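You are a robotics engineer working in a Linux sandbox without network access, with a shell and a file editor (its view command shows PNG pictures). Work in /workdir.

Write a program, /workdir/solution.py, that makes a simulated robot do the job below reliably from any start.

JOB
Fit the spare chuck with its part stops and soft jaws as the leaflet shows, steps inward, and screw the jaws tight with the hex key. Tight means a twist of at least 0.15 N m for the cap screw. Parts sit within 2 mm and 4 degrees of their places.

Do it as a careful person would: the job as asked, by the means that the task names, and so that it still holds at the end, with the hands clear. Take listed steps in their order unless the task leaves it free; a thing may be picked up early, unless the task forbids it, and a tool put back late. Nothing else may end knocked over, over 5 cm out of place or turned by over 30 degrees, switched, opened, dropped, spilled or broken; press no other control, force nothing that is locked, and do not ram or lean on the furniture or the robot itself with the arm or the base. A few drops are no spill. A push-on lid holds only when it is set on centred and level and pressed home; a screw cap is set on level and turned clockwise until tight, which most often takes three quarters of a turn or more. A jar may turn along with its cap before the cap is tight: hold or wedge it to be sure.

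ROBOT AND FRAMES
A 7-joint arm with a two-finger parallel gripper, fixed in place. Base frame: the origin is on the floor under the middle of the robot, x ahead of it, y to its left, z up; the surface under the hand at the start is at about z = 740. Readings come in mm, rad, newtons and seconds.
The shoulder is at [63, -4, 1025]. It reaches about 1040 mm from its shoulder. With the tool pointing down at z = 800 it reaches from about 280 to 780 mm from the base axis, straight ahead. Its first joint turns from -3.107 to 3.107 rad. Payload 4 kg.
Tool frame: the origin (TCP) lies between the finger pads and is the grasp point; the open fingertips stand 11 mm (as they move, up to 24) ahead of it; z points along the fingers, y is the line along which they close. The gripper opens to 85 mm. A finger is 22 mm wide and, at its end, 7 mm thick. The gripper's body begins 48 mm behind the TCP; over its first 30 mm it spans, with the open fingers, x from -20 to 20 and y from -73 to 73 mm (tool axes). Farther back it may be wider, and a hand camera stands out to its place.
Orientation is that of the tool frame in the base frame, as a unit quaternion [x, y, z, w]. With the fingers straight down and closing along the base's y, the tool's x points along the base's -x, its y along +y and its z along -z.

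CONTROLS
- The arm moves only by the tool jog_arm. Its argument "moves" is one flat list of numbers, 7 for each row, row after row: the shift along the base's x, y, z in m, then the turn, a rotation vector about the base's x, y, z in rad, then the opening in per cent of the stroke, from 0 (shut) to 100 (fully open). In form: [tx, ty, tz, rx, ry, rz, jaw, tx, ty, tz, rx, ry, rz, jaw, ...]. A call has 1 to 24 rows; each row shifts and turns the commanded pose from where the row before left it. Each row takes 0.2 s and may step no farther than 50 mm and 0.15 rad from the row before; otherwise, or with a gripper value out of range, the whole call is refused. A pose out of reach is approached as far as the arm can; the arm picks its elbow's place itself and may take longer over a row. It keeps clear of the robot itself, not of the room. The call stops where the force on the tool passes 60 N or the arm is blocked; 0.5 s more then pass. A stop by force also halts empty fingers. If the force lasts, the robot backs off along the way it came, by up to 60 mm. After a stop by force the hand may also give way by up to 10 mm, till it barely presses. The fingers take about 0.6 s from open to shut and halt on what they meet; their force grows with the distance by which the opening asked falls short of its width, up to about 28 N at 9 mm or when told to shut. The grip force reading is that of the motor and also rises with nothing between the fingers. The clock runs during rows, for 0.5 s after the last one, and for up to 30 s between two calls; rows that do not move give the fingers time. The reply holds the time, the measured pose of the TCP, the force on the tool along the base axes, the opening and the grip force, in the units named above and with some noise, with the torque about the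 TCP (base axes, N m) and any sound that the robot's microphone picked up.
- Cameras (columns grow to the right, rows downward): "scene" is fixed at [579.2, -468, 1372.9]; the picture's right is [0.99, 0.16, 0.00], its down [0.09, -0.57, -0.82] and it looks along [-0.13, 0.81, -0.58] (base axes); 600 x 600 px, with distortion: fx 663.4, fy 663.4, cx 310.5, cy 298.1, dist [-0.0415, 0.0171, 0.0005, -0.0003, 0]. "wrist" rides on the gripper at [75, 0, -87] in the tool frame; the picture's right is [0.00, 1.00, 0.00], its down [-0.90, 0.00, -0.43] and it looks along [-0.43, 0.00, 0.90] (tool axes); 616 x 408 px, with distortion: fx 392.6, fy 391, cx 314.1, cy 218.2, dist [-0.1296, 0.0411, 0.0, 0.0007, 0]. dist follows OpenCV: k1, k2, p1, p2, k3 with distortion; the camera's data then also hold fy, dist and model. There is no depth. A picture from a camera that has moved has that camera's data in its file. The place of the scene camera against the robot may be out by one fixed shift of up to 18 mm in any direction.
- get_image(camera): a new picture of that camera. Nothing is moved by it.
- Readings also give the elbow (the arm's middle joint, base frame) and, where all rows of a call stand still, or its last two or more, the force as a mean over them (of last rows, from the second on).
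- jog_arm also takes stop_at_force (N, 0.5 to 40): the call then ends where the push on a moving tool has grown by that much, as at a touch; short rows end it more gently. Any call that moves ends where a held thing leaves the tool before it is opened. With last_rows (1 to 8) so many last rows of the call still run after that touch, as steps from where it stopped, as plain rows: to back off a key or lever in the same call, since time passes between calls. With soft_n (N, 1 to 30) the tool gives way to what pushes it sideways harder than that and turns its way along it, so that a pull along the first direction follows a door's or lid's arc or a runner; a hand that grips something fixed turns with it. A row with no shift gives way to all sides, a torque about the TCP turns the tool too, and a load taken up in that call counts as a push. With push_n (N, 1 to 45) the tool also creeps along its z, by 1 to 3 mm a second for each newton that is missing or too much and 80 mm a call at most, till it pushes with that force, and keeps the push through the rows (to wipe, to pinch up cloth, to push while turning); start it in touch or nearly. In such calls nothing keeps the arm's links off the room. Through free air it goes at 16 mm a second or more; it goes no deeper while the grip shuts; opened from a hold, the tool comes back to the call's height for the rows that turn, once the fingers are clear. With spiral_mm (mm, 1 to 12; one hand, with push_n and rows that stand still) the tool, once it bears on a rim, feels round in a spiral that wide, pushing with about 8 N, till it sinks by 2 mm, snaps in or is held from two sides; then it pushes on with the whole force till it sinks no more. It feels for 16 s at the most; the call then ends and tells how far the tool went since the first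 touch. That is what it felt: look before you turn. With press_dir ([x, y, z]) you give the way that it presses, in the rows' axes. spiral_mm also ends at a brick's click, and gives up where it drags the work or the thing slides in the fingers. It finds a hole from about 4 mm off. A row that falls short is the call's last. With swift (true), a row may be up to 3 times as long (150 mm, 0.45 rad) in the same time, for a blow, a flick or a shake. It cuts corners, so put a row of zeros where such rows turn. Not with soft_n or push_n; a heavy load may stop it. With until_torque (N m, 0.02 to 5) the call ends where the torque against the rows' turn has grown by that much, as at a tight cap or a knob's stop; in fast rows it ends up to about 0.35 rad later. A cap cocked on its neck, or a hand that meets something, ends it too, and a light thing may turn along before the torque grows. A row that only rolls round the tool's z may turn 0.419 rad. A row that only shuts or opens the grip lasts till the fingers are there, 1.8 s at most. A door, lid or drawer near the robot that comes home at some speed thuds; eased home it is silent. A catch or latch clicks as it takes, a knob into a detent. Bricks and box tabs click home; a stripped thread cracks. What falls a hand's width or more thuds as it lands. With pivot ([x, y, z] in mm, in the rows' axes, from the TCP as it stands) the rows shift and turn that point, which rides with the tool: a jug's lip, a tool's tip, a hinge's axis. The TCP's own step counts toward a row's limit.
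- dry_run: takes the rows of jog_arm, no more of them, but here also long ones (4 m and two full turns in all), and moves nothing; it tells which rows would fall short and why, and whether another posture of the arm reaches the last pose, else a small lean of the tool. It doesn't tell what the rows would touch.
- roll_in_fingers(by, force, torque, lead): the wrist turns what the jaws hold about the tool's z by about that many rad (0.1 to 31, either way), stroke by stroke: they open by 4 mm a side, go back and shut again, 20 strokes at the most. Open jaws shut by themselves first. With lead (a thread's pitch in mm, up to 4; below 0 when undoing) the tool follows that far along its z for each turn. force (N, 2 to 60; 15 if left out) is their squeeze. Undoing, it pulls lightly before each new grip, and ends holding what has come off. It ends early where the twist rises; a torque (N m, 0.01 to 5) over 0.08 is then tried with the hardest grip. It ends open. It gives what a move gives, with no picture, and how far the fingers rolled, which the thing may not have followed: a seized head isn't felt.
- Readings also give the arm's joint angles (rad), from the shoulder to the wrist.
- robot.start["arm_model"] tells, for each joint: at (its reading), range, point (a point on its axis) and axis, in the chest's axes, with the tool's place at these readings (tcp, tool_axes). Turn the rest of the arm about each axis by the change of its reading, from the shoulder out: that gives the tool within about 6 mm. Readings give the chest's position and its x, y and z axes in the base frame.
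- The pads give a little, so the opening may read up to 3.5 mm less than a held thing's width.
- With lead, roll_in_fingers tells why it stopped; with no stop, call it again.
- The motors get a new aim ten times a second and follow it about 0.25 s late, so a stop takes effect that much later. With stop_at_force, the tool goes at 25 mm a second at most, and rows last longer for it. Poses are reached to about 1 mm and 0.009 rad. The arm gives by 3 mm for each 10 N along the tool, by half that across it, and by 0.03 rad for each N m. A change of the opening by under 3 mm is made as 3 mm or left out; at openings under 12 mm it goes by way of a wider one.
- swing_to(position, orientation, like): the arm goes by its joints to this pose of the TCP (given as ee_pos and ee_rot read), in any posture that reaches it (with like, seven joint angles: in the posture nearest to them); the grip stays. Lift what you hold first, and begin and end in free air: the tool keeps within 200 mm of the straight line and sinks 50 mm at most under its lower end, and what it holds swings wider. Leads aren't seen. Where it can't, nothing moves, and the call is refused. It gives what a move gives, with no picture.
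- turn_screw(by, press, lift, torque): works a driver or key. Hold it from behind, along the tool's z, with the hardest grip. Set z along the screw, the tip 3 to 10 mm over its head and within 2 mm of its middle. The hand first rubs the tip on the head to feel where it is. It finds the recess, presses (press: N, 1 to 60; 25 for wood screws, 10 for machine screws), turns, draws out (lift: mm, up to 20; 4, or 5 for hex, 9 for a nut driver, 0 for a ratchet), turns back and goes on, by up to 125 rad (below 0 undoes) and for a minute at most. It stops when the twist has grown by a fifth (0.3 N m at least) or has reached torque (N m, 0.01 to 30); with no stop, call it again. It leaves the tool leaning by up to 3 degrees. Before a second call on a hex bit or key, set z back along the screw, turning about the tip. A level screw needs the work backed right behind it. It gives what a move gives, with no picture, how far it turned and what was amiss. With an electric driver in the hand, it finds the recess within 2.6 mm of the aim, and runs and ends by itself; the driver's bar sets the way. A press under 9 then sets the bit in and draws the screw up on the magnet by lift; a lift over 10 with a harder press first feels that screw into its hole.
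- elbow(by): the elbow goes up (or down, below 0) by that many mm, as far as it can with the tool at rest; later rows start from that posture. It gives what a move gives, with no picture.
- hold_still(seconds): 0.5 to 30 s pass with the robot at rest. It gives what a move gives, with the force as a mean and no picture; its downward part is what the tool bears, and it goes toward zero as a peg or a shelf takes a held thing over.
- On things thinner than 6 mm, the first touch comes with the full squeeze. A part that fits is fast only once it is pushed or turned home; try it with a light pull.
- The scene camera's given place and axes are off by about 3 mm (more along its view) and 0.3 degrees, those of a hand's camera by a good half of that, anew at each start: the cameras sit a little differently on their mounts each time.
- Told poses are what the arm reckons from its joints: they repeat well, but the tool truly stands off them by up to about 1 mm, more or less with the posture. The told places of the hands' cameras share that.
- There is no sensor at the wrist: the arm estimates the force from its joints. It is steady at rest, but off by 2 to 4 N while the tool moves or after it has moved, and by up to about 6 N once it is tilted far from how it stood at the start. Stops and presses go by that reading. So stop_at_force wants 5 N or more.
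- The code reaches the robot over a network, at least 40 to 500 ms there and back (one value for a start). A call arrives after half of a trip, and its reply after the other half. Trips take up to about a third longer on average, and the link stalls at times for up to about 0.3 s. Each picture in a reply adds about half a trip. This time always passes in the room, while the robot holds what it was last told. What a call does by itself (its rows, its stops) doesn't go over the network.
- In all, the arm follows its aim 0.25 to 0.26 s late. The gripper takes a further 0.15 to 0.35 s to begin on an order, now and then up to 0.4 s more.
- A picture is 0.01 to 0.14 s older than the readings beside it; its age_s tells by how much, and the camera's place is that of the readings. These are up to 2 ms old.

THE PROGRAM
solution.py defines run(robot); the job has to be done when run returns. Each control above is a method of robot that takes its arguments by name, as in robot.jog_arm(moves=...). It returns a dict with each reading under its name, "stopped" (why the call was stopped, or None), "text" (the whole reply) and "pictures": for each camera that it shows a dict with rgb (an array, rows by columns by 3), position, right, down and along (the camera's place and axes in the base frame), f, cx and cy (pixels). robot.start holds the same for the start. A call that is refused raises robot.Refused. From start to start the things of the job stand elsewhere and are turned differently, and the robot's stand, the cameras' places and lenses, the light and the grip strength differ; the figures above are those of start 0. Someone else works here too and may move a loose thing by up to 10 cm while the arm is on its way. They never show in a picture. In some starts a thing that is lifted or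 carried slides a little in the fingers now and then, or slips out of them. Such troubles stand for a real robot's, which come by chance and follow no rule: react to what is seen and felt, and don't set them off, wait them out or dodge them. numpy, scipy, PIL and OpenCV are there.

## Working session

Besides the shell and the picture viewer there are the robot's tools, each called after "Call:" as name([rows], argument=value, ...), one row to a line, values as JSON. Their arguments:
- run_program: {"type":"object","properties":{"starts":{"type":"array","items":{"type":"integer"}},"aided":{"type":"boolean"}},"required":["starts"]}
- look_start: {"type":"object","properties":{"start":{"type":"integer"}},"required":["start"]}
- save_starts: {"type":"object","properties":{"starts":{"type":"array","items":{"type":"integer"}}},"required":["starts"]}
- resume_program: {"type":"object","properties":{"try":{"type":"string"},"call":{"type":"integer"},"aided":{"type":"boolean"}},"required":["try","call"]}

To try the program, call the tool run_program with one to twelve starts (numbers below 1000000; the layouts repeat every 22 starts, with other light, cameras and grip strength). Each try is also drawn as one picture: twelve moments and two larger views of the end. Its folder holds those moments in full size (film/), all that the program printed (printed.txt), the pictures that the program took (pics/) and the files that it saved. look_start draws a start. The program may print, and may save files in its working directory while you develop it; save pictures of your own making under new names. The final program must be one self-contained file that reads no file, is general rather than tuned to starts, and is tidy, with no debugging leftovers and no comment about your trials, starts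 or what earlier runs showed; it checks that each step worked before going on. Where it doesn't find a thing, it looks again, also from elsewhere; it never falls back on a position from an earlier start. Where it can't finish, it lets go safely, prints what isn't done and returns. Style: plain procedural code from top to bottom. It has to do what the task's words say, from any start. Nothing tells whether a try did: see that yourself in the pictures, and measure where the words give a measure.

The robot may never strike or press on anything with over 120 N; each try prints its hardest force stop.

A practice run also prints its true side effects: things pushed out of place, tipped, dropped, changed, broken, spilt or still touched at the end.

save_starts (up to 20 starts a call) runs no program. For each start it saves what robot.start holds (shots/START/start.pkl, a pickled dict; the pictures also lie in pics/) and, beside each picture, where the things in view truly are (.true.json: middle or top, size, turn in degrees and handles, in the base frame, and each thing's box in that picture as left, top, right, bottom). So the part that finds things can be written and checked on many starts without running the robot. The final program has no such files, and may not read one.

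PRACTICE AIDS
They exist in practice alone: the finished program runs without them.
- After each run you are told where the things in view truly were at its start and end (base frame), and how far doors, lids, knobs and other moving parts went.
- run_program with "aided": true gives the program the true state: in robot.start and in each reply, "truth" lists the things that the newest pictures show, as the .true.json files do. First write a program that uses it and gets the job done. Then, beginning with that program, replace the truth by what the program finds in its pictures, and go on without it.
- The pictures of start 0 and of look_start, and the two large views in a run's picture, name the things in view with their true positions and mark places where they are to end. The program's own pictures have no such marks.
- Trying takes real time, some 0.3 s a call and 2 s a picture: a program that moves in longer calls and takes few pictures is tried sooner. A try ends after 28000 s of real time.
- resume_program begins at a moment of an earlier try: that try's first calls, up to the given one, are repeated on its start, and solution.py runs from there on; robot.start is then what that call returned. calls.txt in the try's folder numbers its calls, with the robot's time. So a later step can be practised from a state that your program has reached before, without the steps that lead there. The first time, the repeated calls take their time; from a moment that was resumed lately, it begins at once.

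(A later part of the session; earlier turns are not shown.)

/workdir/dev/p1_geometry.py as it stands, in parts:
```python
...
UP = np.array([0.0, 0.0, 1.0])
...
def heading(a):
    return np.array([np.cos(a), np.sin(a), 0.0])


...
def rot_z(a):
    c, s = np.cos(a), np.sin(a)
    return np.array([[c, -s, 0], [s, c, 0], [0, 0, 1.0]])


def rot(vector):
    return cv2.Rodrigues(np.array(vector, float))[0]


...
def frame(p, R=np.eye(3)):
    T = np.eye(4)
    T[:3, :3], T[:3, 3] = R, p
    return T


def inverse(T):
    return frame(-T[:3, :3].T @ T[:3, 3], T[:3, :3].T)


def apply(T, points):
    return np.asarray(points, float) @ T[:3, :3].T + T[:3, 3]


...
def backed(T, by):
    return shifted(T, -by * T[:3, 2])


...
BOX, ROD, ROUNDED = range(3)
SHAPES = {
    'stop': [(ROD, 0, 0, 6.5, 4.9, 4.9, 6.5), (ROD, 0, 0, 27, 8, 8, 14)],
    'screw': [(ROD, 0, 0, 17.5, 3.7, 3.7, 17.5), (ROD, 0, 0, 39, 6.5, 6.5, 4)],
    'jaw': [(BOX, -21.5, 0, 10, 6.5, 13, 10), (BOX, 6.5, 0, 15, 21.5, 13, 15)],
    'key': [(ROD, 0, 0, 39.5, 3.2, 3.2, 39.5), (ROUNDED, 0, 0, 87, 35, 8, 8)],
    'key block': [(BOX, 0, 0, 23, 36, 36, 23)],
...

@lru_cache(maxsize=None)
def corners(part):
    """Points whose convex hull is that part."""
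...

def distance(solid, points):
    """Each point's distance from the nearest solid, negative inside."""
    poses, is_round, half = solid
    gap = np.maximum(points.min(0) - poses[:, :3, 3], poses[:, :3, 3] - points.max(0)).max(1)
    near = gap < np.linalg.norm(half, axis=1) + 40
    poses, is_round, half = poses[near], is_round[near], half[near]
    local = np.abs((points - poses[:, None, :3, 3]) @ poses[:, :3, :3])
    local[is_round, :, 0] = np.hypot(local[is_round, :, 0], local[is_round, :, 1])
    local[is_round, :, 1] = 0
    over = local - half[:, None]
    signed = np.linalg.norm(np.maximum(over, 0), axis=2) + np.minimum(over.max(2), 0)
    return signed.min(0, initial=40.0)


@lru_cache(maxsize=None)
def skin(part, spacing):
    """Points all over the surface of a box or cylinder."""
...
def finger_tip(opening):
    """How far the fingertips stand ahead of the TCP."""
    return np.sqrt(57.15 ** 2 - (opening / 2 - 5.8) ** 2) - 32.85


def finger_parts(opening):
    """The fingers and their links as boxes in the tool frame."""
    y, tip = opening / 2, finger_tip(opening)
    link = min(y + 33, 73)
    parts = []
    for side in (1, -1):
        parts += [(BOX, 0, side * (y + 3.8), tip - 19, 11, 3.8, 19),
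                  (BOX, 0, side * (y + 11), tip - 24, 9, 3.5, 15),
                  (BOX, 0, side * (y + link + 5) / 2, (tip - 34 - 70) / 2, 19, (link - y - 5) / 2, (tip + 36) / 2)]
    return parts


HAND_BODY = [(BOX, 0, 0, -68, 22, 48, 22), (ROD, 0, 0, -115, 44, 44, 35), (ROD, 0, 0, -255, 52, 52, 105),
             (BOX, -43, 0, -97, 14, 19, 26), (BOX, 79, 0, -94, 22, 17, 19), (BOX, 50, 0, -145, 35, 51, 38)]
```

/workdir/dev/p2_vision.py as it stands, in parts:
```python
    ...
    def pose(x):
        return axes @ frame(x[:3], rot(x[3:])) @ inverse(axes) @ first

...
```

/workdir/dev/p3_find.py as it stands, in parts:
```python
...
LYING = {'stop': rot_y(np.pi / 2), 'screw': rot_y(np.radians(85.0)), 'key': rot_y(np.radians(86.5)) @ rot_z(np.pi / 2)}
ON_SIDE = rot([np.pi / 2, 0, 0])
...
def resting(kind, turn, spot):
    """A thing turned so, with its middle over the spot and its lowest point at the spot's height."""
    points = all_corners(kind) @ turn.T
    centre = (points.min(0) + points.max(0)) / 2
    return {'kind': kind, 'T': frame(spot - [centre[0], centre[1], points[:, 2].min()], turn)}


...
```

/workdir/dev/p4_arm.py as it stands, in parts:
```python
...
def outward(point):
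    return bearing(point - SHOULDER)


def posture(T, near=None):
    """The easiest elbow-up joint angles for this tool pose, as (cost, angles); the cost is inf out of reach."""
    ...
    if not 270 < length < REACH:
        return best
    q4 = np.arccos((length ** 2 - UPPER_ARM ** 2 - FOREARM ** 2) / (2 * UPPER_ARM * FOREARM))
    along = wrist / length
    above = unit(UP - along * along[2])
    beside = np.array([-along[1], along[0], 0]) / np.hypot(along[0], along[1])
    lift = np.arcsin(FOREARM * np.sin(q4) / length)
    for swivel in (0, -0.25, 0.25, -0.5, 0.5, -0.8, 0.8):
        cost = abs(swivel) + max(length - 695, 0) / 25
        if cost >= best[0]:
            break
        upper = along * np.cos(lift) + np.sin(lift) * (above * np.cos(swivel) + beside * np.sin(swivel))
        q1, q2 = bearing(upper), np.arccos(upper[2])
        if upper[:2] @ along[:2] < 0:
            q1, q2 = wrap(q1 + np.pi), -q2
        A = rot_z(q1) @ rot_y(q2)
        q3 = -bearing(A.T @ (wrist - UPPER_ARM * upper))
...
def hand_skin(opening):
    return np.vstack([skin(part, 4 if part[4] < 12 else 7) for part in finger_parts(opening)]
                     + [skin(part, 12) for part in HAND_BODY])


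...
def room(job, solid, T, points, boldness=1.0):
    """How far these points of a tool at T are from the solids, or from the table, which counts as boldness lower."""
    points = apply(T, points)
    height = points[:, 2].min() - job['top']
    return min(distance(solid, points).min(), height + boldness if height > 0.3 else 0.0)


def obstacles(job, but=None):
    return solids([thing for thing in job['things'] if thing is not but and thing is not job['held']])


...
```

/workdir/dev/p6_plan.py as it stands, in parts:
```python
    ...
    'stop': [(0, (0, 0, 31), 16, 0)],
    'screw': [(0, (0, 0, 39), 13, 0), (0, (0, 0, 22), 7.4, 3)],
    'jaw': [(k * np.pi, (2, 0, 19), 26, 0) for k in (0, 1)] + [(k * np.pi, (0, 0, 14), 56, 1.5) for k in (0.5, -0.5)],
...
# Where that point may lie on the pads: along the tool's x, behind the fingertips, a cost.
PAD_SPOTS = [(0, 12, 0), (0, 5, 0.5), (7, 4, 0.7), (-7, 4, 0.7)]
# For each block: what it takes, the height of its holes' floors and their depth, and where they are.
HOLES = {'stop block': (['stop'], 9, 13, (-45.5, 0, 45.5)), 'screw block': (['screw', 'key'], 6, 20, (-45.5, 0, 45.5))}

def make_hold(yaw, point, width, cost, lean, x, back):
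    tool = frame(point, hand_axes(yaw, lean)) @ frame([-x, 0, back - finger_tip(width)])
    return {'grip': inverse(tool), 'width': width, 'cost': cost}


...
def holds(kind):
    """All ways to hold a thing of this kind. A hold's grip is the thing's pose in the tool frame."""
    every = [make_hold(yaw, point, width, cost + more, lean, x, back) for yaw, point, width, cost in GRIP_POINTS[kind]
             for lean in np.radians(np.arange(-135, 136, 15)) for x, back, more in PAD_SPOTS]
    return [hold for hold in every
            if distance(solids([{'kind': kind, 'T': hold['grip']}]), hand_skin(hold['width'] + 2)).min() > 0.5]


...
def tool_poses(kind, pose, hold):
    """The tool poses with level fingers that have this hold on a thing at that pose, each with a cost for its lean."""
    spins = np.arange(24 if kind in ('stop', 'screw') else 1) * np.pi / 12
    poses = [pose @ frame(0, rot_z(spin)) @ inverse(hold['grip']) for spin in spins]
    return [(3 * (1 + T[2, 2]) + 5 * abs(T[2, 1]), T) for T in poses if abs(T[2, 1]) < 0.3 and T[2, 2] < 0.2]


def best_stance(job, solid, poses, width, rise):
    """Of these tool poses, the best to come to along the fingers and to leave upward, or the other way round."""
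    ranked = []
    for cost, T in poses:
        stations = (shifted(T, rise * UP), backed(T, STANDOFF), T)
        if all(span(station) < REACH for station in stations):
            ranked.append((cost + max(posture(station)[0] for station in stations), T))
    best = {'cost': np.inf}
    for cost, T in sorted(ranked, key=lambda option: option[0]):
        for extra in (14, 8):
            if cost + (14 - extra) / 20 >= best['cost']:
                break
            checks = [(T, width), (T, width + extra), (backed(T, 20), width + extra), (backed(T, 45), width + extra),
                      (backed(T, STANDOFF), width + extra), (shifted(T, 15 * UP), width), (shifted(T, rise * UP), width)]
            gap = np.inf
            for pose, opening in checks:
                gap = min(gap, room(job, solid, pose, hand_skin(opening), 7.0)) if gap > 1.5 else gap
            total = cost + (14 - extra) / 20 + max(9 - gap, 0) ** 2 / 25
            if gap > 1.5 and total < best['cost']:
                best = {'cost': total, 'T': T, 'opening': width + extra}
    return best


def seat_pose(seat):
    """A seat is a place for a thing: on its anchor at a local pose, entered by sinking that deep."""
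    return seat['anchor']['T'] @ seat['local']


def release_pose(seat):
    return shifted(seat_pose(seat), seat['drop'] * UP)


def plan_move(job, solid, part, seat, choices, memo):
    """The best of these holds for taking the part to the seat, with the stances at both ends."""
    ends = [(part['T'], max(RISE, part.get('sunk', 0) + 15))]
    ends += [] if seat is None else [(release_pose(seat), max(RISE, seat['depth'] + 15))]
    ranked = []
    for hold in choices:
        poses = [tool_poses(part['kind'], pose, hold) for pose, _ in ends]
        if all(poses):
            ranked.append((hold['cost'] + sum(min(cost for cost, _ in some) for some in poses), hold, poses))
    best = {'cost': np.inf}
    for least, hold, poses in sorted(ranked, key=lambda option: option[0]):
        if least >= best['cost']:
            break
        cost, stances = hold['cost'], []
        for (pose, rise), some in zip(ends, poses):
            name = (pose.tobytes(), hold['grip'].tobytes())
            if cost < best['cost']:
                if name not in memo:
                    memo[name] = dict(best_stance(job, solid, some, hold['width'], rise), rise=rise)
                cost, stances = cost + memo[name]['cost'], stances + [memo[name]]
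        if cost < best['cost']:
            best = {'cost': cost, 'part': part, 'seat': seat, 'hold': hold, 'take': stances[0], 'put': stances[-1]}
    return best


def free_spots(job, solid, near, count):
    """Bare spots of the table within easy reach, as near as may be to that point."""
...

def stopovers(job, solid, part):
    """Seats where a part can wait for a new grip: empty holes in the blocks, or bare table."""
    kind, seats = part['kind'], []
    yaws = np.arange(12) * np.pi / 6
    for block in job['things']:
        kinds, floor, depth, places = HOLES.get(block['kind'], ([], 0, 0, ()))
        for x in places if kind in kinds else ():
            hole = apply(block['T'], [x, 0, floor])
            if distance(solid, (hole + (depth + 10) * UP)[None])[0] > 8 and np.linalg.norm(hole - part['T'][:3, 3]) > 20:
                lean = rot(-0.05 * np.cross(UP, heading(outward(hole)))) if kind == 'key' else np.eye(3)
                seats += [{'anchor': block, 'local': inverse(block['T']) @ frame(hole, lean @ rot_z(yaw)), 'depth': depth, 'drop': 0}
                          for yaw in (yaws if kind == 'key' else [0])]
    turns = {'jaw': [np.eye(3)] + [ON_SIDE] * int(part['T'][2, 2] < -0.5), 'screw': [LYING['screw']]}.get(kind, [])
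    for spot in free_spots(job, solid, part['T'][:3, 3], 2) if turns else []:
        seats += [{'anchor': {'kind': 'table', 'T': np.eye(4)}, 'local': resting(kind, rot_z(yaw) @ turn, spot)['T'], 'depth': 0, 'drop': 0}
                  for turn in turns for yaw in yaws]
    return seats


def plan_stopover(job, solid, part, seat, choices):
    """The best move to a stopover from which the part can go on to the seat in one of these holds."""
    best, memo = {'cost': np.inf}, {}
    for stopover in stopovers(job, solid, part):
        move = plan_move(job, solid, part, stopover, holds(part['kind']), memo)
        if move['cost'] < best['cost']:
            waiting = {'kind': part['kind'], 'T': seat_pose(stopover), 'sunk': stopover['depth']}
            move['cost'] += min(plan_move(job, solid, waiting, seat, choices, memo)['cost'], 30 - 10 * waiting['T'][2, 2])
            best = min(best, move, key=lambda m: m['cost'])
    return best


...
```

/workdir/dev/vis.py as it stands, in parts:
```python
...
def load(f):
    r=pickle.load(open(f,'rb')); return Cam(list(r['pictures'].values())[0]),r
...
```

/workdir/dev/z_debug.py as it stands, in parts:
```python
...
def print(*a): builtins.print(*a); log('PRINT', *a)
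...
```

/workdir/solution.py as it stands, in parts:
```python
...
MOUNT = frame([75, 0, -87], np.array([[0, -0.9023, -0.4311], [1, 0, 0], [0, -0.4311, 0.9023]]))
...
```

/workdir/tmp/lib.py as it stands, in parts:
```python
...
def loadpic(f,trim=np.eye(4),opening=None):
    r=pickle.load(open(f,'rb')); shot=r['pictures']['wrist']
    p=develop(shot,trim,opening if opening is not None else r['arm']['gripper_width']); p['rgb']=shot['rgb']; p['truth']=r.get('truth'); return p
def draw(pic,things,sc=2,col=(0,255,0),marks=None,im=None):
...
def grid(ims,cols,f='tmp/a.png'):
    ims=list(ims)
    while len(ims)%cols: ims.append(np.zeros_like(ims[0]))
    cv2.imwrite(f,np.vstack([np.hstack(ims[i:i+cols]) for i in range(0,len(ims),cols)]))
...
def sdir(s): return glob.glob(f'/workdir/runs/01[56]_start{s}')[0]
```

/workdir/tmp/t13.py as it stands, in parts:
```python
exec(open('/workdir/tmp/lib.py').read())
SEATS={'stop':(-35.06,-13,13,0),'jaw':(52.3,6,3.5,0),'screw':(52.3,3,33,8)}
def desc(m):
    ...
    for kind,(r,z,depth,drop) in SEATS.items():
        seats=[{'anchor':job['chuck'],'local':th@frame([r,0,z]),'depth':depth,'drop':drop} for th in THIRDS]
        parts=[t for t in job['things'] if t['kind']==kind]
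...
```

```bash
cd /workdir && python - <<'E'
p='/workdir/dev/p1_geometry.py'; s=open(p).read()
old=s[s.index("def distance(solid, points):"):s.index("@lru_cache(maxsize=None)\ndef skin(")]
new='''def distance(solid, points):
    """Each point's distance from the nearest solid, negative inside, 40 at the most."""
    poses, is_round, half = solid
    points = np.ascontiguousarray(points.T)
    extent = (np.abs(poses[:, :3, :3]) @ half[:, :, None])[..., 0]
    near = (np.maximum(points.min(1) - poses[:, :3, 3], poses[:, :3, 3] - points.max(1)) - extent).max(1) < 40
    nearest = np.full(points.shape[1], 40.0)
    for T, rod, (a, b, c) in zip(poses[near], is_round[near], half[near]):
        x, y, z = np.abs(T[:3, :3].T @ (points - T[:3, 3:]))
        x, y, z = (np.sqrt(x * x + y * y) - a, -np.inf, z - c) if rod else (x - a, y - b, z - c)
        outside = np.sqrt(np.maximum(x, 0) ** 2 + np.maximum(y, 0) ** 2 + np.maximum(z, 0) ** 2)
        nearest = np.minimum(nearest, outside + np.minimum(np.maximum(np.maximum(x, y), z), 0))
    return nearest


'''
s=s.replace(old,new); open(p,'w').write(s)
E
cat > tmp/t14.py <<'E'
exec(open('/workdir/tmp/lib.py').read())
job=pickle.load(open(sdir(int(sys.argv[1]))+'/job.pkl','rb'))
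part=[t for t in job['things'] if t['kind']=='screw'][int(sys.argv[2])]; solid=obstacles(job,part)
print(apply(inverse(job['chuck']['T']),apply(part['T'],[[0,0,0],[0,0,39]])), job['top'])
for h in holds('screw'):
    g=h['grip']; a=np.degrees(np.arctan2(-g[0,2],-g[2,2]))
    ps=[(c,T) for c,T in tool_poses('screw',part['T'],h) if apply(T,hand_skin(13))[:,2].min()>job['top']]
    if ps:
        t=time.process_time(); b=best_stance(job,solid,ps,h['width'],45); t=time.process_time()-t
        print(h['width'],round(a),h['cost'],[(float(round(c,1)),float(round(posture(T)[0],1)),[float(round(room(job,solid,backed(T,d),hand_skin(h['width']+8),7),1)) for d in (0,20,45,70)]) for c,T in ps],b['cost'],round(t,3))
E
OMP_NUM_THREADS=1 python tmp/t14.py 1 1;OMP_NUM_THREADS=1 python tmp/t14.py 0 2
```

```text
[[-191.38    1.09  -57.31]
 [-153.29    8.76  -53.92]] 739.7911424600342
13 120 0.7 [(0.5, 0.0, [8.7, 20.7, 34.3, 40.0])] 0.5519885803839375 0.003
13 105 0.7 [(0.2, 0.0, [9.1, 22.6, 36.1, 40.0])] 0.18099221701020138 0.002
13 90 0.5 [(0.0, 0.0, [8.3, 22.6, 37.3, 40.0])] 0.0406358635598523 0.002
13 90 0.7 [(0.0, 0.0, [9.9, 25.5, 39.2, 40.0])] 0.011415905731776591 0.003
13 90 0.7 [(0.0, 0.0, [8.7, 22.6, 37.8, 40.0])] 0.02019888722447108 0.002
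13 75 0.5 [(0.0, 0.0, [7.4, 25.6, 40.0, 40.0])] inf 0.001
13 75 0.7 [(0.0, 0.0, [0.0, 26.9, 33.7, 40.0])] inf 0.002
13 75 0.7 [(0.0, 0.0, [9.6, 24.8, 40.0, 40.0])] 0.04557674096359827 0.004
13 60 0.7 [(0.3, 0.0, [7.7, 25.8, 27.5, 35.3])] 0.34908318466300464 0.005
13 45 0.7 [(0.7, 0.0, [-16.1, -0.8, 6.7, 15.1])] inf 0.002
13 30 0.7 [(1.3, 1.2, [-24.4, -23.9, -16.7, -6.3])] inf 0.0
13 -45 0.7 [(0.7, 0.0, [-22.2, -23.0, -6.9, 12.3])] inf 0.002
13 -60 0.7 [(0.3, 0.0, [-7.3, 2.4, 25.2, 35.3])] inf 0.002
13 -75 0.5 [(0.0, 0.0, [7.4, 25.6, 40.0, 40.0])] inf 0.002
13 -75 0.7 [(0.0, 0.0, [9.6, 24.8, 40.0, 40.0])] 0.04557674096359766 0.004
13 -75 0.7 [(0.0, 0.0, [0.0, 26.9, 33.7, 40.0])] inf 0.002
13 -90 0.5 [(0.0, 0.0, [8.3, 22.6, 37.3, 40.0])] 0.04063586355985169 0.004
13 -90 0.7 [(0.0, 0.0, [8.7, 22.6, 37.8, 40.0])] 0.02019888722447047 0.004
13 -90 0.7 [(0.0, 0.0, [9.9, 25.5, 39.2, 40.0])] 0.011415905731775982 0.004
13 -105 0.7 [(0.2, 0.0, [9.1, 22.6, 36.1, 40.0])] 0.18099221701020077 0.003
13 -120 0.7 [(0.5, 0.0, [8.7, 20.7, 34.3, 40.0])] 0.5519885803839368 0.002
13 -135 0.7 [(1.1, 0.3, [7.5, 20.3, 33.9, 40.0])] 1.7971074821396849 0.004
7.4 90 3.7 [(0.0, 0.0, [0.0, 24.9, 39.7, 40.0])] inf 0.002
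7.4 75 3.7 [(0.0, 0.0, [8.0, 24.8, 39.6, 40.0])] 0.08805205480803968 0.004
7.4 60 3.7 [(0.3, 0.0, [0.0, 24.3, 40.0, 40.0])] inf 0.002
7.4 -60 3.7 [(0.3, 0.0, [-8.8, 3.4, 24.1, 40.0])] inf 0.002
7.4 -75 3.7 [(0.0, 0.0, [8.0, 24.8, 39.6, 40.0])] 0.08805205480803907 0.004
7.4 -90 3.7 [(0.0, 0.0, [0.0, 24.9, 39.7, 40.0])] inf 0.001
[[-130.08   -8.94  -57.31]
 [-100.72   16.51  -53.92]] 740.0871954567185
13 120 0.7 [(0.5, 0.0, [-9.4, 2.2, 13.3, 18.6])] inf 0.002
13 105 0.7 [(0.2, 0.0, [-16.7, -1.8, 6.0, 19.6])] inf 0.002
13 90 0.5 [(0.0, 0.0, [-19.9, -4.4, 0.8, 13.0])] inf 0.001
13 90 0.7 [(0.0, 0.0, [-21.6, -5.7, -2.5, 13.6])] inf 0.001
13 90 0.7 [(0.0, 0.0, [-14.0, -3.4, 6.2, 16.1])] inf 0.001
13 75 0.5 [(0.0, 0.0, [-21.9, -8.8, -7.0, 8.4])] inf 0.001
13 75 0.7 [(0.0, 0.0, [-22.1, -12.1, -8.1, 8.1])] inf 0.001
13 75 0.7 [(0.0, 0.0, [-20.4, -6.6, -3.6, 10.6])] inf 0.001
13 60 0.7 [(0.3, 0.1, [-23.4, -13.5, -9.3, 4.4])] inf 0.002
13 45 0.7 [(0.7, 0.2, [-24.2, -23.2, -16.8, -5.8])] inf 0.002
13 30 0.7 [(1.3, 0.2, [-24.4, -24.4, -22.9, -19.0])] inf 0.001
13 -45 0.7 [(0.7, 0.0, [-24.2, -23.2, -16.8, -5.8])] inf 0.002
13 -60 0.7 [(0.3, 0.0, [-23.4, -13.5, -9.3, 4.4])] inf 0.002
13 -75 0.5 [(0.0, 0.0, [-21.9, -8.8, -7.0, 8.4])] inf 0.001
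13 -75 0.7 [(0.0, 0.0, [-20.4, -6.6, -3.6, 10.6])] inf 0.001
13 -75 0.7 [(0.0, 0.0, [-22.1, -12.1, -8.1, 8.1])] inf 0.002
13 -90 0.5 [(0.0, 0.0, [-19.9, -4.4, 0.8, 13.0])] inf 0.001
13 -90 0.7 [(0.0, 0.0, [-14.0, -3.4, 6.2, 16.1])] inf 0.001
13 -90 0.7 [(0.0, 0.0, [-21.6, -5.7, -2.5, 13.6])] inf 0.001
13 -105 0.7 [(0.2, 0.0, [-16.7, -1.8, 6.0, 19.6])] inf 0.002
13 -120 0.7 [(0.5, 0.0, [-9.4, 2.2, 13.3, 18.6])] inf 0.002
13 -135 0.7 [(1.1, 0.5, [-6.5, -6.6, 0.8, 5.6])] inf 0.002
7.4 90 3.7 [(0.0, 0.0, [-1.9, 3.6, 9.2, 27.3])] inf 0.002
7.4 75 3.7 [(0.0, 0.0, [-7.7, -7.6, 10.1, 14.9])] inf 0.002
7.4 60 3.7 [(0.3, 0.1, [-15.1, -15.2, -0.7, 2.9])] inf 0.002
7.4 -60 3.7 [(0.3, 0.0, [-15.1, -15.2, -0.7, 2.9])] inf 0.002
7.4 -75 3.7 [(0.0, 0.0, [-7.7, -7.6, 10.1, 14.9])] inf 0.001
7.4 -90 3.7 [(0.0, 0.0, [-1.9, 3.6, 9.2, 27.3])] inf 0.001
```

```bash
cd /workdir && cat > tmp/t15.py <<'E'
exec(open('/workdir/tmp/lib.py').read())
def fp(opening):
    y, tip = opening / 2, finger_tip(opening)
    parts=[]
    for side in (1,-1):
        for half,y0,y1,z0,z1 in ((11,0,7.6,0,38),(9,7.5,14.5,9,39),(14,5,22,32,70+tip),(14,22,33,42,70+tip),(19.5,1,14,38,70+tip)):
            parts.append((BOX,0,side*(y+(y0+y1)/2),tip-(z0+z1)/2,half,(y1-y0)/2,(z1-z0)/2))
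    return parts
SHAPES['a']=[]
ims=[]
for f in ('013_start22/k3','013_start22/k5','013_start22/k7','013_start22/k4'):
    r=pickle.load(open(f'runs/{f}.pkl','rb')); p=loadpic(f'runs/{f}.pkl')
    SHAPES['a']=fp(r['arm']['gripper_width'])
    p['rgb']=(255*(p['rgb']/255)**0.5).astype(np.uint8)
    ims.append(draw(p,[{'kind':'a','T':p['pose']@inverse(MOUNT)}],1.5))
grid(ims,2)
E
python tmp/t15.py; ls runs/013_start22/pics | head -50
```

```text
078_wrist.json
078_wrist.png
083_wrist.json
083_wrist.png
086_wrist.json
086_wrist.png
088_scene.json
088_scene.png
089_wrist.json
089_wrist.png
092_scene.json
092_scene.png
093_wrist.json
093_wrist.png
095_scene.json
095_scene.png
098_scene.json
098_scene.png
099_wrist.json
099_wrist.png
103_wrist.json
103_wrist.png
106_wrist.json
106_wrist.png
108_scene.json
108_scene.png
110_wrist.json
110_wrist.png
111_scene.json
111_scene.png
113_wrist.json
113_wrist.png
115_wrist.json
115_wrist.png
116_scene.json
116_scene.png
119_scene.json
119_scene.png
120_scene.json
120_scene.png
121_wrist.json
121_wrist.png
124_scene.json
124_scene.png
125_scene.json
125_scene.png
127_wrist.json
127_wrist.png
128_scene.json
128_scene.pngTraceback (most recent call last):
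  File "/workdir/tmp/t15.py", line 12, in <module>
    r=pickle.load(open(f'runs/{f}.pkl','rb')); p=loadpic(f'runs/{f}.pkl')
                                                 ~~~~~~~^^^^^^^^^^^^^^^^^
  File "<string>", line 6, in loadpic
KeyError: 'arm'
```

View /workdir/tmp/a.png

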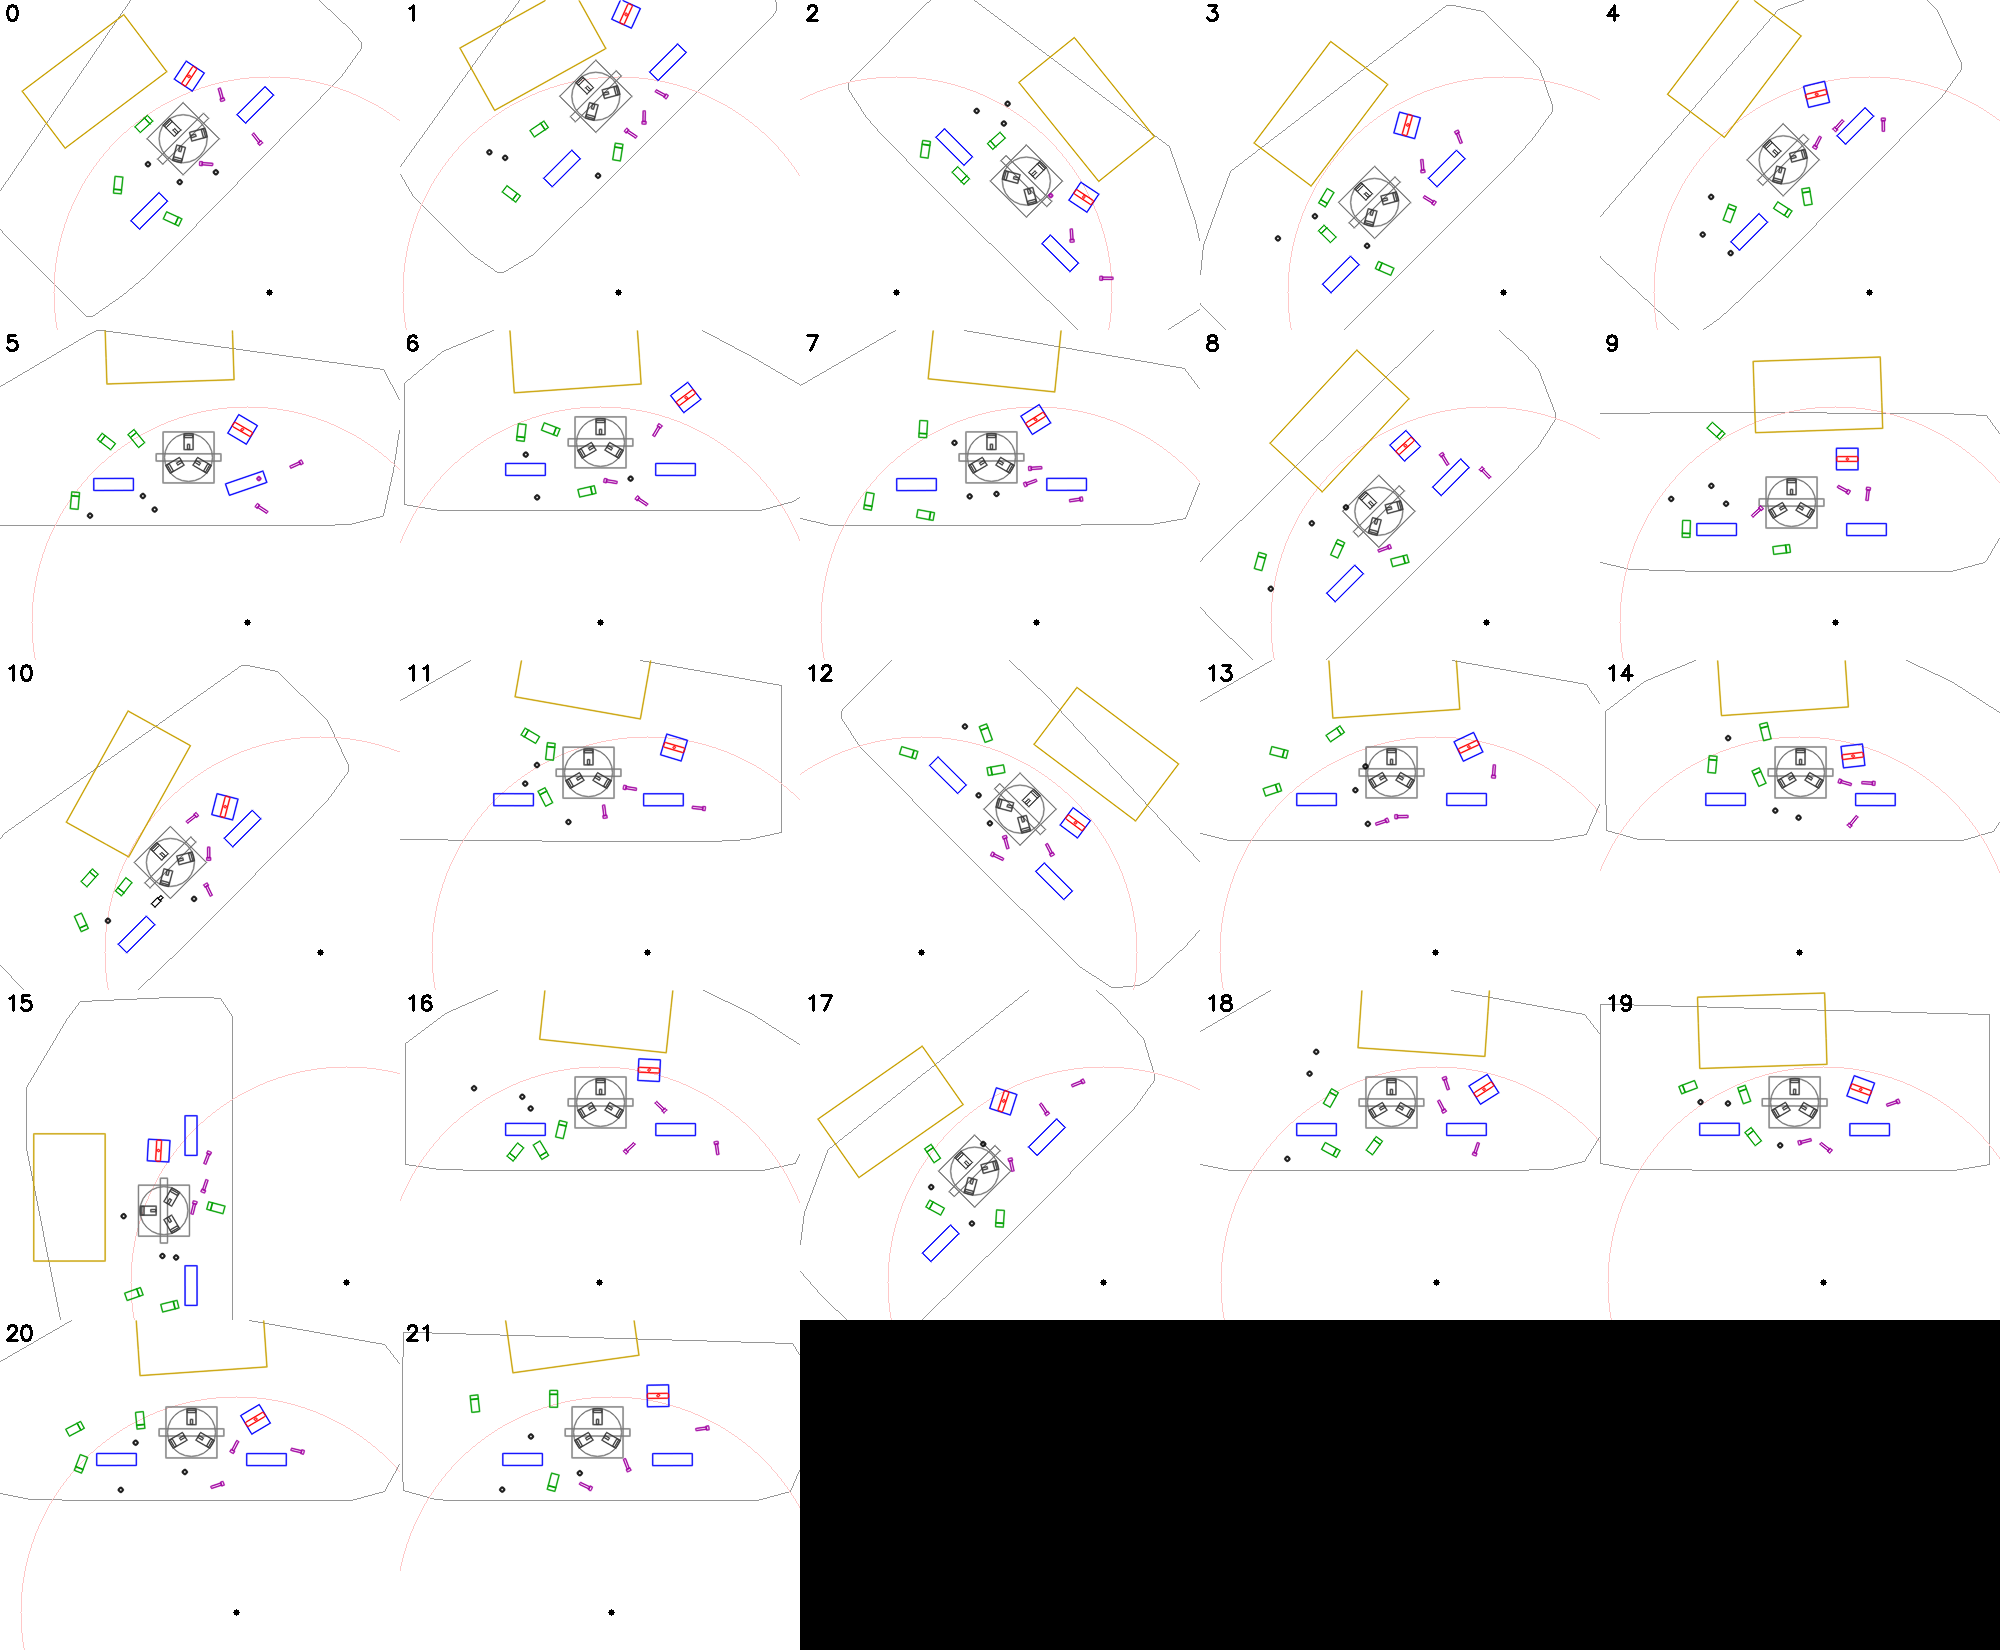

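```bash
cd /workdir && python - <<'E'
s=open('tmp/t15.py').read()
s=s.replace("for f in ('013_start22/k3','013_start22/k5','013_start22/k7','013_start22/k4'):","for f,w in (('013_start22/k3',69.8),('013_start22/k5',50.3),('013_start22/k7',15.6),('013_start22/k4',85)):")
s=s.replace("loadpic(f'runs/{f}.pkl')","loadpic(f'runs/{f}.pkl',opening=w)").replace("r['arm']['gripper_width']","w")
open('tmp/t15.py','w').write(s)
E
python tmp/t15.py && echo ok
```

```text
ok
```

View /workdir/tmp/a.png

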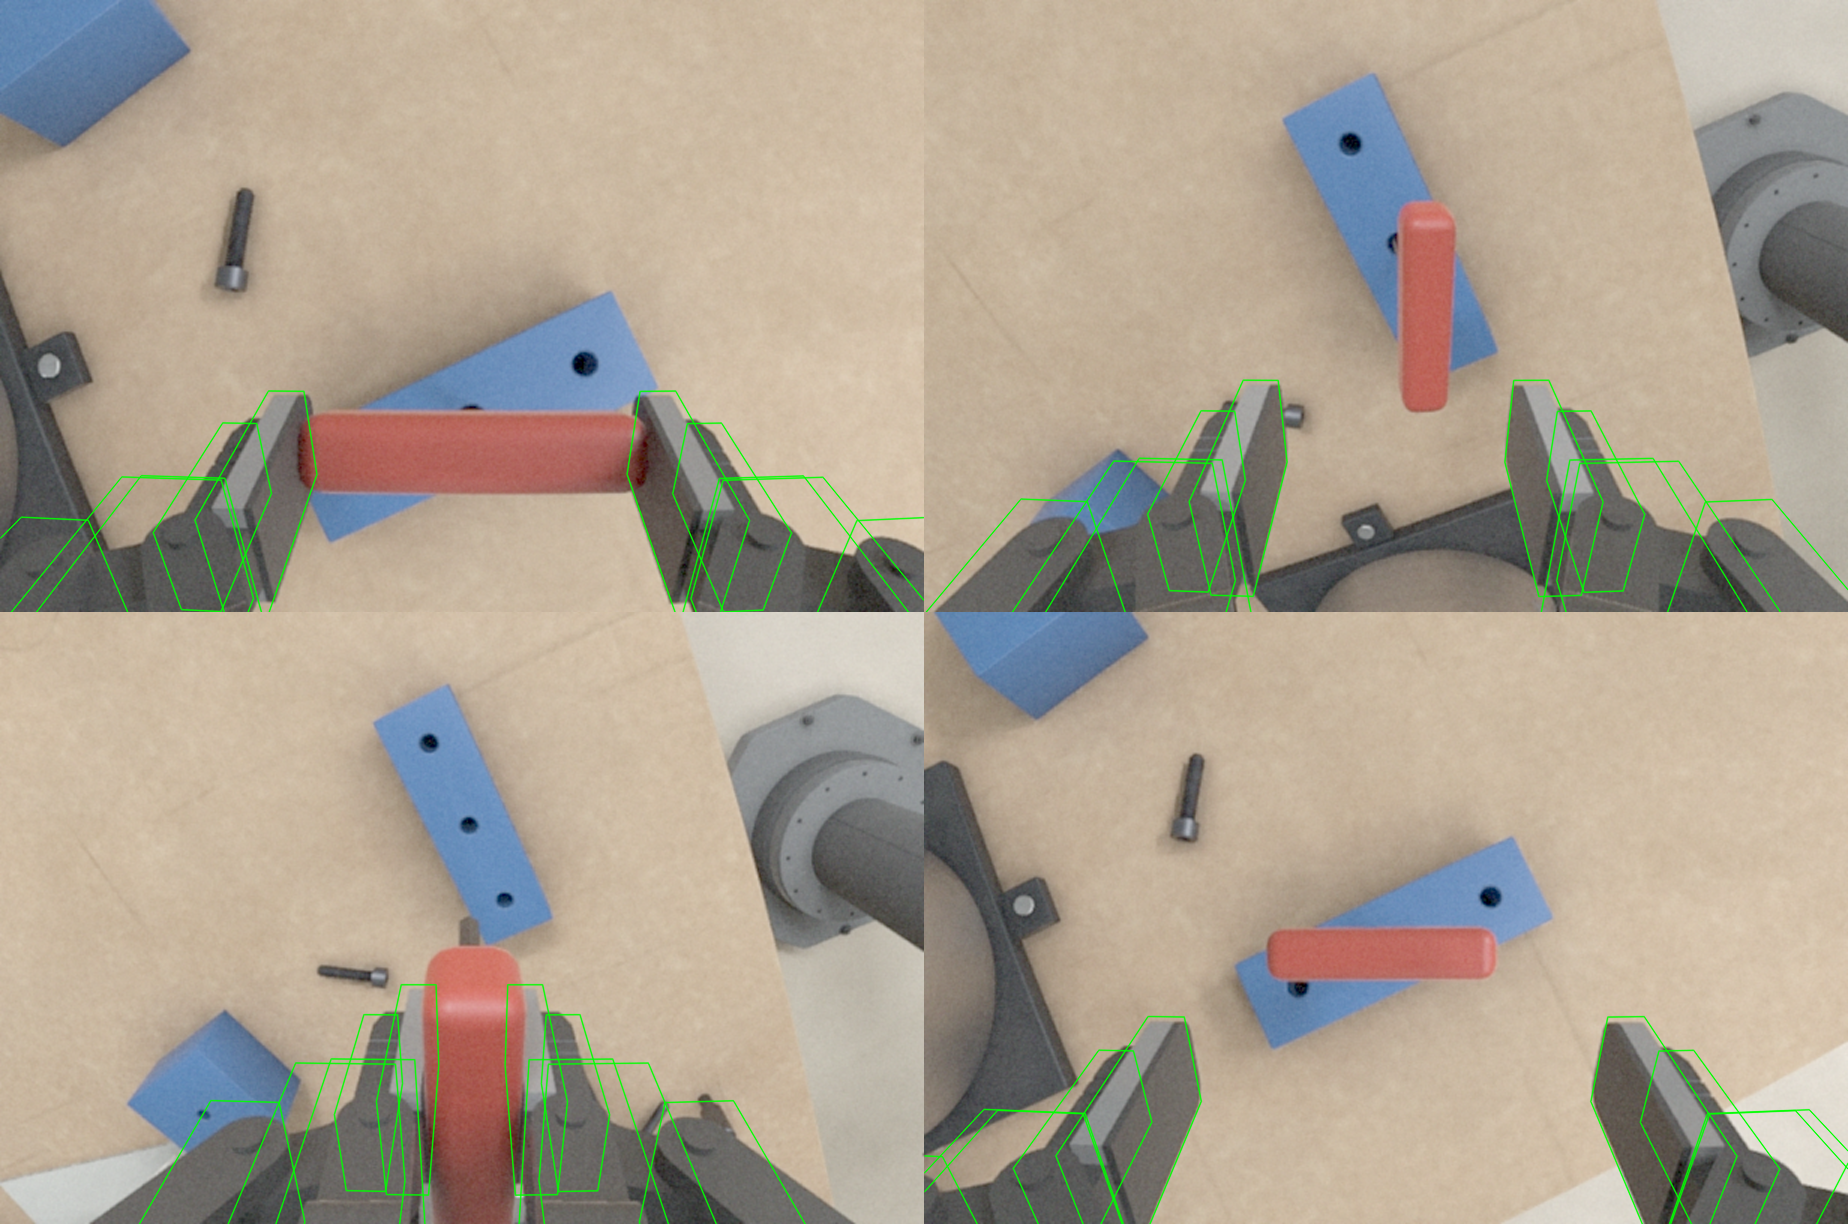

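```bash
cd /workdir && python - <<'E'
p='/workdir/dev/p1_geometry.py'; s=open(p).read()
old=s[s.index("def finger_parts(opening):"):s.index("HAND_BODY =")]
new='''def finger_parts(opening):
    """The fingers and their links as boxes in the tool frame."""
    tip = finger_tip(opening)
    # half width, from and to outward of the pad's face, from and to behind the tip
    boxes = [(11, 0, 7.6, 0, 38), (9, 7.5, 14.5, 9, 39), (12, 14, 22, 31, 44), (14, 14, 33, 42, 70 + tip), (19.5, 1, 14, 38, 70 + tip)]
    return [(BOX, 0, side * (opening + y0 + y1) / 2, tip - (z0 + z1) / 2, x, (y1 - y0) / 2, (z1 - z0) / 2)
            for side in (1, -1) for x, y0, y1, z0, z1 in boxes]


'''
s=s.replace(old,new); open(p,'w').write(s)
p='/workdir/dev/p4_arm.py'; s=open(p).read()
s=s.replace("skin(part, 4 if part[4] < 12 else 7)","skin(part, 4 if part[4] < 12 else 6)")
s=s.replace("cost = abs(swivel) + max(length - 695, 0) / 25","cost = abs(swivel) + max(length - 695, 0) / 25 + max(380 - length, 0) / 50")
open(p,'w').write(s)
p='/workdir/dev/p6_plan.py'; s=open(p).read()
s=s.replace("(0, (0, 0, 22), 7.4, 3)]","(0, (0, 0, 22), 7.4, 3), (0, (0, 0, 11), 7.4, 4)]")
s=s.replace("PAD_SPOTS = [(0, 12, 0), (0, 5, 0.5), (7, 4, 0.7), (-7, 4, 0.7)]","PAD_SPOTS = [(0, 10, 0), (0, 5, 0.5), (7, 4, 0.7), (-7, 4, 0.7), (8.5, 2.5, 2), (-8.5, 2.5, 2)]")
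s=s.replace("np.arange(-135, 136, 15)","np.arange(-150, 151, 15)")
s=s.replace("max(9 - gap, 0) ** 2 / 25","max(8 - gap, 0) ** 2 / 20")
old=s[s.index("def seat_pose(seat):"):s.index("def plan_move(")]
new='''def make_seat(anchor, pose, depth, release=None):
    """A place for a thing: it is let go at the pose release, after sinking that deep, and then rests at the pose."""
    undo = inverse(anchor['T'])
    return {'anchor': anchor, 'rest': undo @ pose, 'release': undo @ (pose if release is None else release), 'depth': depth}


def seat_pose(seat, which='rest'):
    return seat['anchor']['T'] @ seat[which]


'''
s=s.replace(old,new).replace("release_pose(seat)","seat_pose(seat, 'release')")
old=s[s.index("def stopovers("):s.index("def plan_stopover(")]
new='''def hole_seats(block, hole, depth, kind):
    """The ways to stand a thing in a block's hole. The key is loose there, so it is leant toward the robot."""
    if kind != 'key':
        return [make_seat(block, frame(hole), depth)]
    pivot, tilt = frame(hole + depth / 2 * UP), np.cross(heading(outward(hole)), UP)
    rest, release = (pivot @ frame(0, rot(angle * tilt)) @ frame(-depth / 2 * UP) for angle in (0.12, 0.05))
    return [make_seat(block, rest @ spin, depth, release @ spin) for spin in SPINS[::2]]


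def stopovers(job, solid, part):
    """Seats where a part can wait for a new grip: empty holes in the blocks, or bare table."""
    kind, seats = part['kind'], []
    for block in job['things']:
        kinds, floor, depth = HOLES.get(block['kind'], ([], 0, 0))
        for hole in apply(block['T'], [[x, 0, floor] for x in (-45.5, 0, 45.5)]) if kind in kinds else []:
            if distance(solid, (hole + (depth + 10) * UP)[None])[0] > 8 and np.linalg.norm(hole - part['T'][:3, 3]) > 20:
                seats += hole_seats(block, hole, depth, kind)
    turns = {'jaw': [np.eye(3)] + [ON_SIDE] * int(part['T'][2, 2] < -0.5), 'screw': [LYING['screw']]}.get(kind, [])
    for spot in free_spots(job, solid, part['T'][:3, 3], 2) if turns else []:
        seats += [make_seat(TABLE, resting(kind, spin[:3, :3] @ turn, spot)['T'], 0) for turn in turns for spin in SPINS[::2]]
    return seats


'''
s=s.replace(old,new)
old=s[s.index("# For each block: what it takes"):s.index("def make_hold(")]
s=s.replace(old,'''# For each block: what its holes take, the height of their floors and their depth.
HOLES = {'stop block': (['stop'], 9, 13), 'screw block': (['screw', 'key'], 6, 20)}
SPINS = np.array([frame(0, rot_z(k * np.pi / 12)) for k in range(24)])
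TABLE = {'kind': 'table', 'T': np.eye(4)}


''')
s=s.replace('''    spins = np.arange(24 if kind in ('stop', 'screw') else 1) * np.pi / 12
    poses = [pose @ frame(0, rot_z(spin)) @ inverse(hold['grip']) for spin in spins]
    return [(3 * (1 + T[2, 2]) + 5 * abs(T[2, 1]), T) for T in poses if abs(T[2, 1]) < 0.3 and T[2, 2] < 0.2]''','''    poses = pose @ SPINS[:24 if kind in ('stop', 'screw') else 1] @ inverse(hold['grip'])
    poses = poses[(np.abs(poses[:, 2, 1]) < 0.3) & (poses[:, 2, 2] < 0.2)]
    return list(zip(3 * (1 + poses[:, 2, 2]) + 5 * np.abs(poses[:, 2, 1]), poses))''')
open(p,'w').write(s)
s=open('/workdir/tmp/t13.py').read()
s=s.replace("{'anchor':job['chuck'],'local':th@frame([r,0,z]),'depth':depth,'drop':drop}","make_seat(job['chuck'],job['chuck']['T']@th@frame([r,0,z]),depth,job['chuck']['T']@th@frame([r,0,z+drop]))").replace("'screw':(52.3,3,33,8)","'screw':(52.3,3,25,8)")
open('/workdir/tmp/t13.py','w').write(s)
E
export OMP_NUM_THREADS=1 OPENBLAS_NUM_THREADS=1; timeout 500 python -m cProfile -s cumtime tmp/t13.py 0 1 | head -60
```

```text
start 0
   stop  r475 cost 0.4 w16 hc0 | take c0.0 lean 0 open 30 span 481 | put c0.4 lean 0 open 30 span 610 -> chuck
   stop  r440 cost 0.4 w16 hc0 | take c0.0 lean 0 open 30 span 445 | put c0.4 lean 0 open 30 span 625 -> chuck
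   stop  r590 cost 0.4 w16 hc0 | take c0.0 lean 0 open 30 span 594 | put c0.4 lean 0 open 30 span 567 -> chuck
   jaw   r407 cost 0.1 w26 hc0 | take c0.0 lean 0 open 40 span 413 | put c0.1 lean 0 open 40 span 565 -> chuck
   jaw   r620 cost 0.1 w26 hc0 | take c0.0 lean 0 open 40 span 624 | put c0.1 lean 0 open 40 span 591 -> chuck
   jaw   r702 cost 0.8 w26 hc0 | take c0.7 lean 0 open 40 span 704 | put c0.1 lean 0 open 40 span 653 -> chuck
   screw r701 cost 3.9 w13 hc0.7 | take c0.2 lean 5 open 27 span 686 | put c3.0 lean 90 open 27 span 664 -> chuck
   screw r532 cost 3.9 w13 hc0.7 | take c0.2 lean 5 open 27 span 520 | put c3.0 lean 90 open 27 span 412 -> chuck
   screw r468 cost 8.9 w7.4 hc5 | take c0.0 lean 5 open 21.4 span 463 | put c0.0 lean 5 open 21.4 span 496 -> table
   screw r496 cost 3.9 w13 hc0.7 | take c0.0 lean 5 open 27 span 502 | put c3.2 lean 90 open 27 span 639 -> chuck
   key   r770 cost 1.5 w16 hc0 | take c0.7 lean 29 open 30 span 691 | put c0.6 lean 33 open 30 span 476 -> screw block
   key   r629 cost 0.3 w16 hc0 | take c0.3 lean 7 open 30 span 592 | put c0.3 lean 7 open 30 span 592 -> hand
   cpu 23.8
start 1
   stop  r637 cost 0.4 w16 hc0 | take c0.0 lean 0 open 30 span 641 | put c0.4 lean 0 open 30 span 642 -> chuck
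   stop  r588 cost 0.4 w16 hc0 | take c0.0 lean 0 open 30 span 593 | put c0.4 lean 0 open 30 span 665 -> chuck
   stop  r396 cost 0.5 w16 hc0 | take c0.1 lean 15 open 30 span 416 | put c0.4 lean 15 open 30 span 675 -> chuck
   jaw   r468 cost 0.1 w26 hc0 | take c0.0 lean 0 open 40 span 470 | put c0.1 lean 0 open 40 span 621 -> chuck
   jaw   r487 cost 0.2 w26 hc0 | take c0.0 lean 0 open 40 span 493 | put c0.2 lean 0 open 40 span 680 -> chuck
   jaw   r607 cost 0.2 w26 hc0 | take c0.1 lean 15 open 40 span 625 | put c0.1 lean 15 open 40 span 646 -> chuck
   screw r610 cost 3.7 w13 hc0.7 | take c0.0 lean 5 open 27 span 596 | put c3.0 lean 90 open 27 span 590 -> chuck
   screw r521 cost 3.7 w13 hc0.7 | take c0.0 lean 5 open 27 span 532 | put c3.0 lean 90 open 27 span 439 -> chuck
   screw r683 cost 3.7 w13 hc0.7 | take c0.0 lean 5 open 27 span 680 | put c3.0 lean 90 open 27 span 682 -> chuck
   key   r926 cost 4.2 w16 hc0 | take c1.5 lean 59 open 30 span 684 | put c1.7 lean 63 open 30 span 464 -> screw block
   key   r748 cost 1.0 w16 hc0 | take c1.0 lean 7 open 30 span 710 | put c1.0 lean 7 open 30 span 710 -> hand
   cpu 8.3
         14472958 function calls (14071915 primitive calls) in 32.443 seconds

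   Ordered by: cumulative time

   ncalls  tottime  percall  cumtime  percall filename:lineno(function)
    517/1    0.004    0.000   32.476   32.476 {built-in method builtins.exec}
        1    0.001    0.001   32.476   32.476 t13.py:1(<module>)
       23    0.044    0.002   31.904    1.387 p6_plan.py:153(plan_next)
      248    0.152    0.001   31.704    0.128 p6_plan.py:80(plan_move)
     5090    0.179    0.000   28.898    0.006 p6_plan.py:47(best_stance)
    37425    0.079    0.000   19.544    0.001 p4_arm.py:74(room)
    39142   18.014    0.000   18.516    0.000 p1_geometry.py:142(distance)
        3    0.052    0.017   11.863    3.954 p6_plan.py:141(plan_stopover)
419154/34333    0.069    0.000    8.047    0.000 {built-in method builtins.max}
    54680    0.040    0.000    8.029    0.000 p6_plan.py:53(<genexpr>)
    41010    2.684    0.000    7.989    0.000 p4_arm.py:27(posture)
   153056    1.678    0.000    2.444    0.000 p6_plan.py:40(tool_poses)
   162236    1.137    0.000    1.949    0.000 function_base.py:26(linspace)
       71    0.002    0.000    1.113    0.016 __init__.py:1(<module>)
   431605    0.391    0.000    1.092    0.000 p1_geometry.py:46(frame)
   210035    0.232    0.000    1.008    0.000 p1_geometry.py:64(backed)
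   269290    0.293    0.000    0.995    0.000 p1_geometry.py:60(shifted)
    37428    0.929    0.000    0.936    0.000 p1_geometry.py:56(apply)
    90770    0.133    0.000    0.849    0.000 p4_arm.py:18(span)
   154693    0.405    0.000    0.775    0.000 p1_geometry.py:52(inverse)
   431621    0.510    0.000    0.701    0.000 _twodim_base_impl.py:176(eye)
   187676    0.411    0.000    0.697    0.000 _linalg.py:2623(norm)
   508718    0.645    0.000    0.645    0.000 {method 'reduce' of 'numpy.ufunc' objects}
   243930    0.413    0.000    0.623    0.000 p1_geometry.py:33(rot_z)
    98583    0.023    0.000    0.509    0.000 {built-in method builtins.all}
    70969    0.021    0.000    0.488    0.000 p6_plan.py:52(<genexpr>)
   533502    0.422    0.000    0.422    0.000 {built-in method numpy.array}
   163111    0.275    0.000    0.421    0.000 p1_geometry.py:28(rot_y)
```

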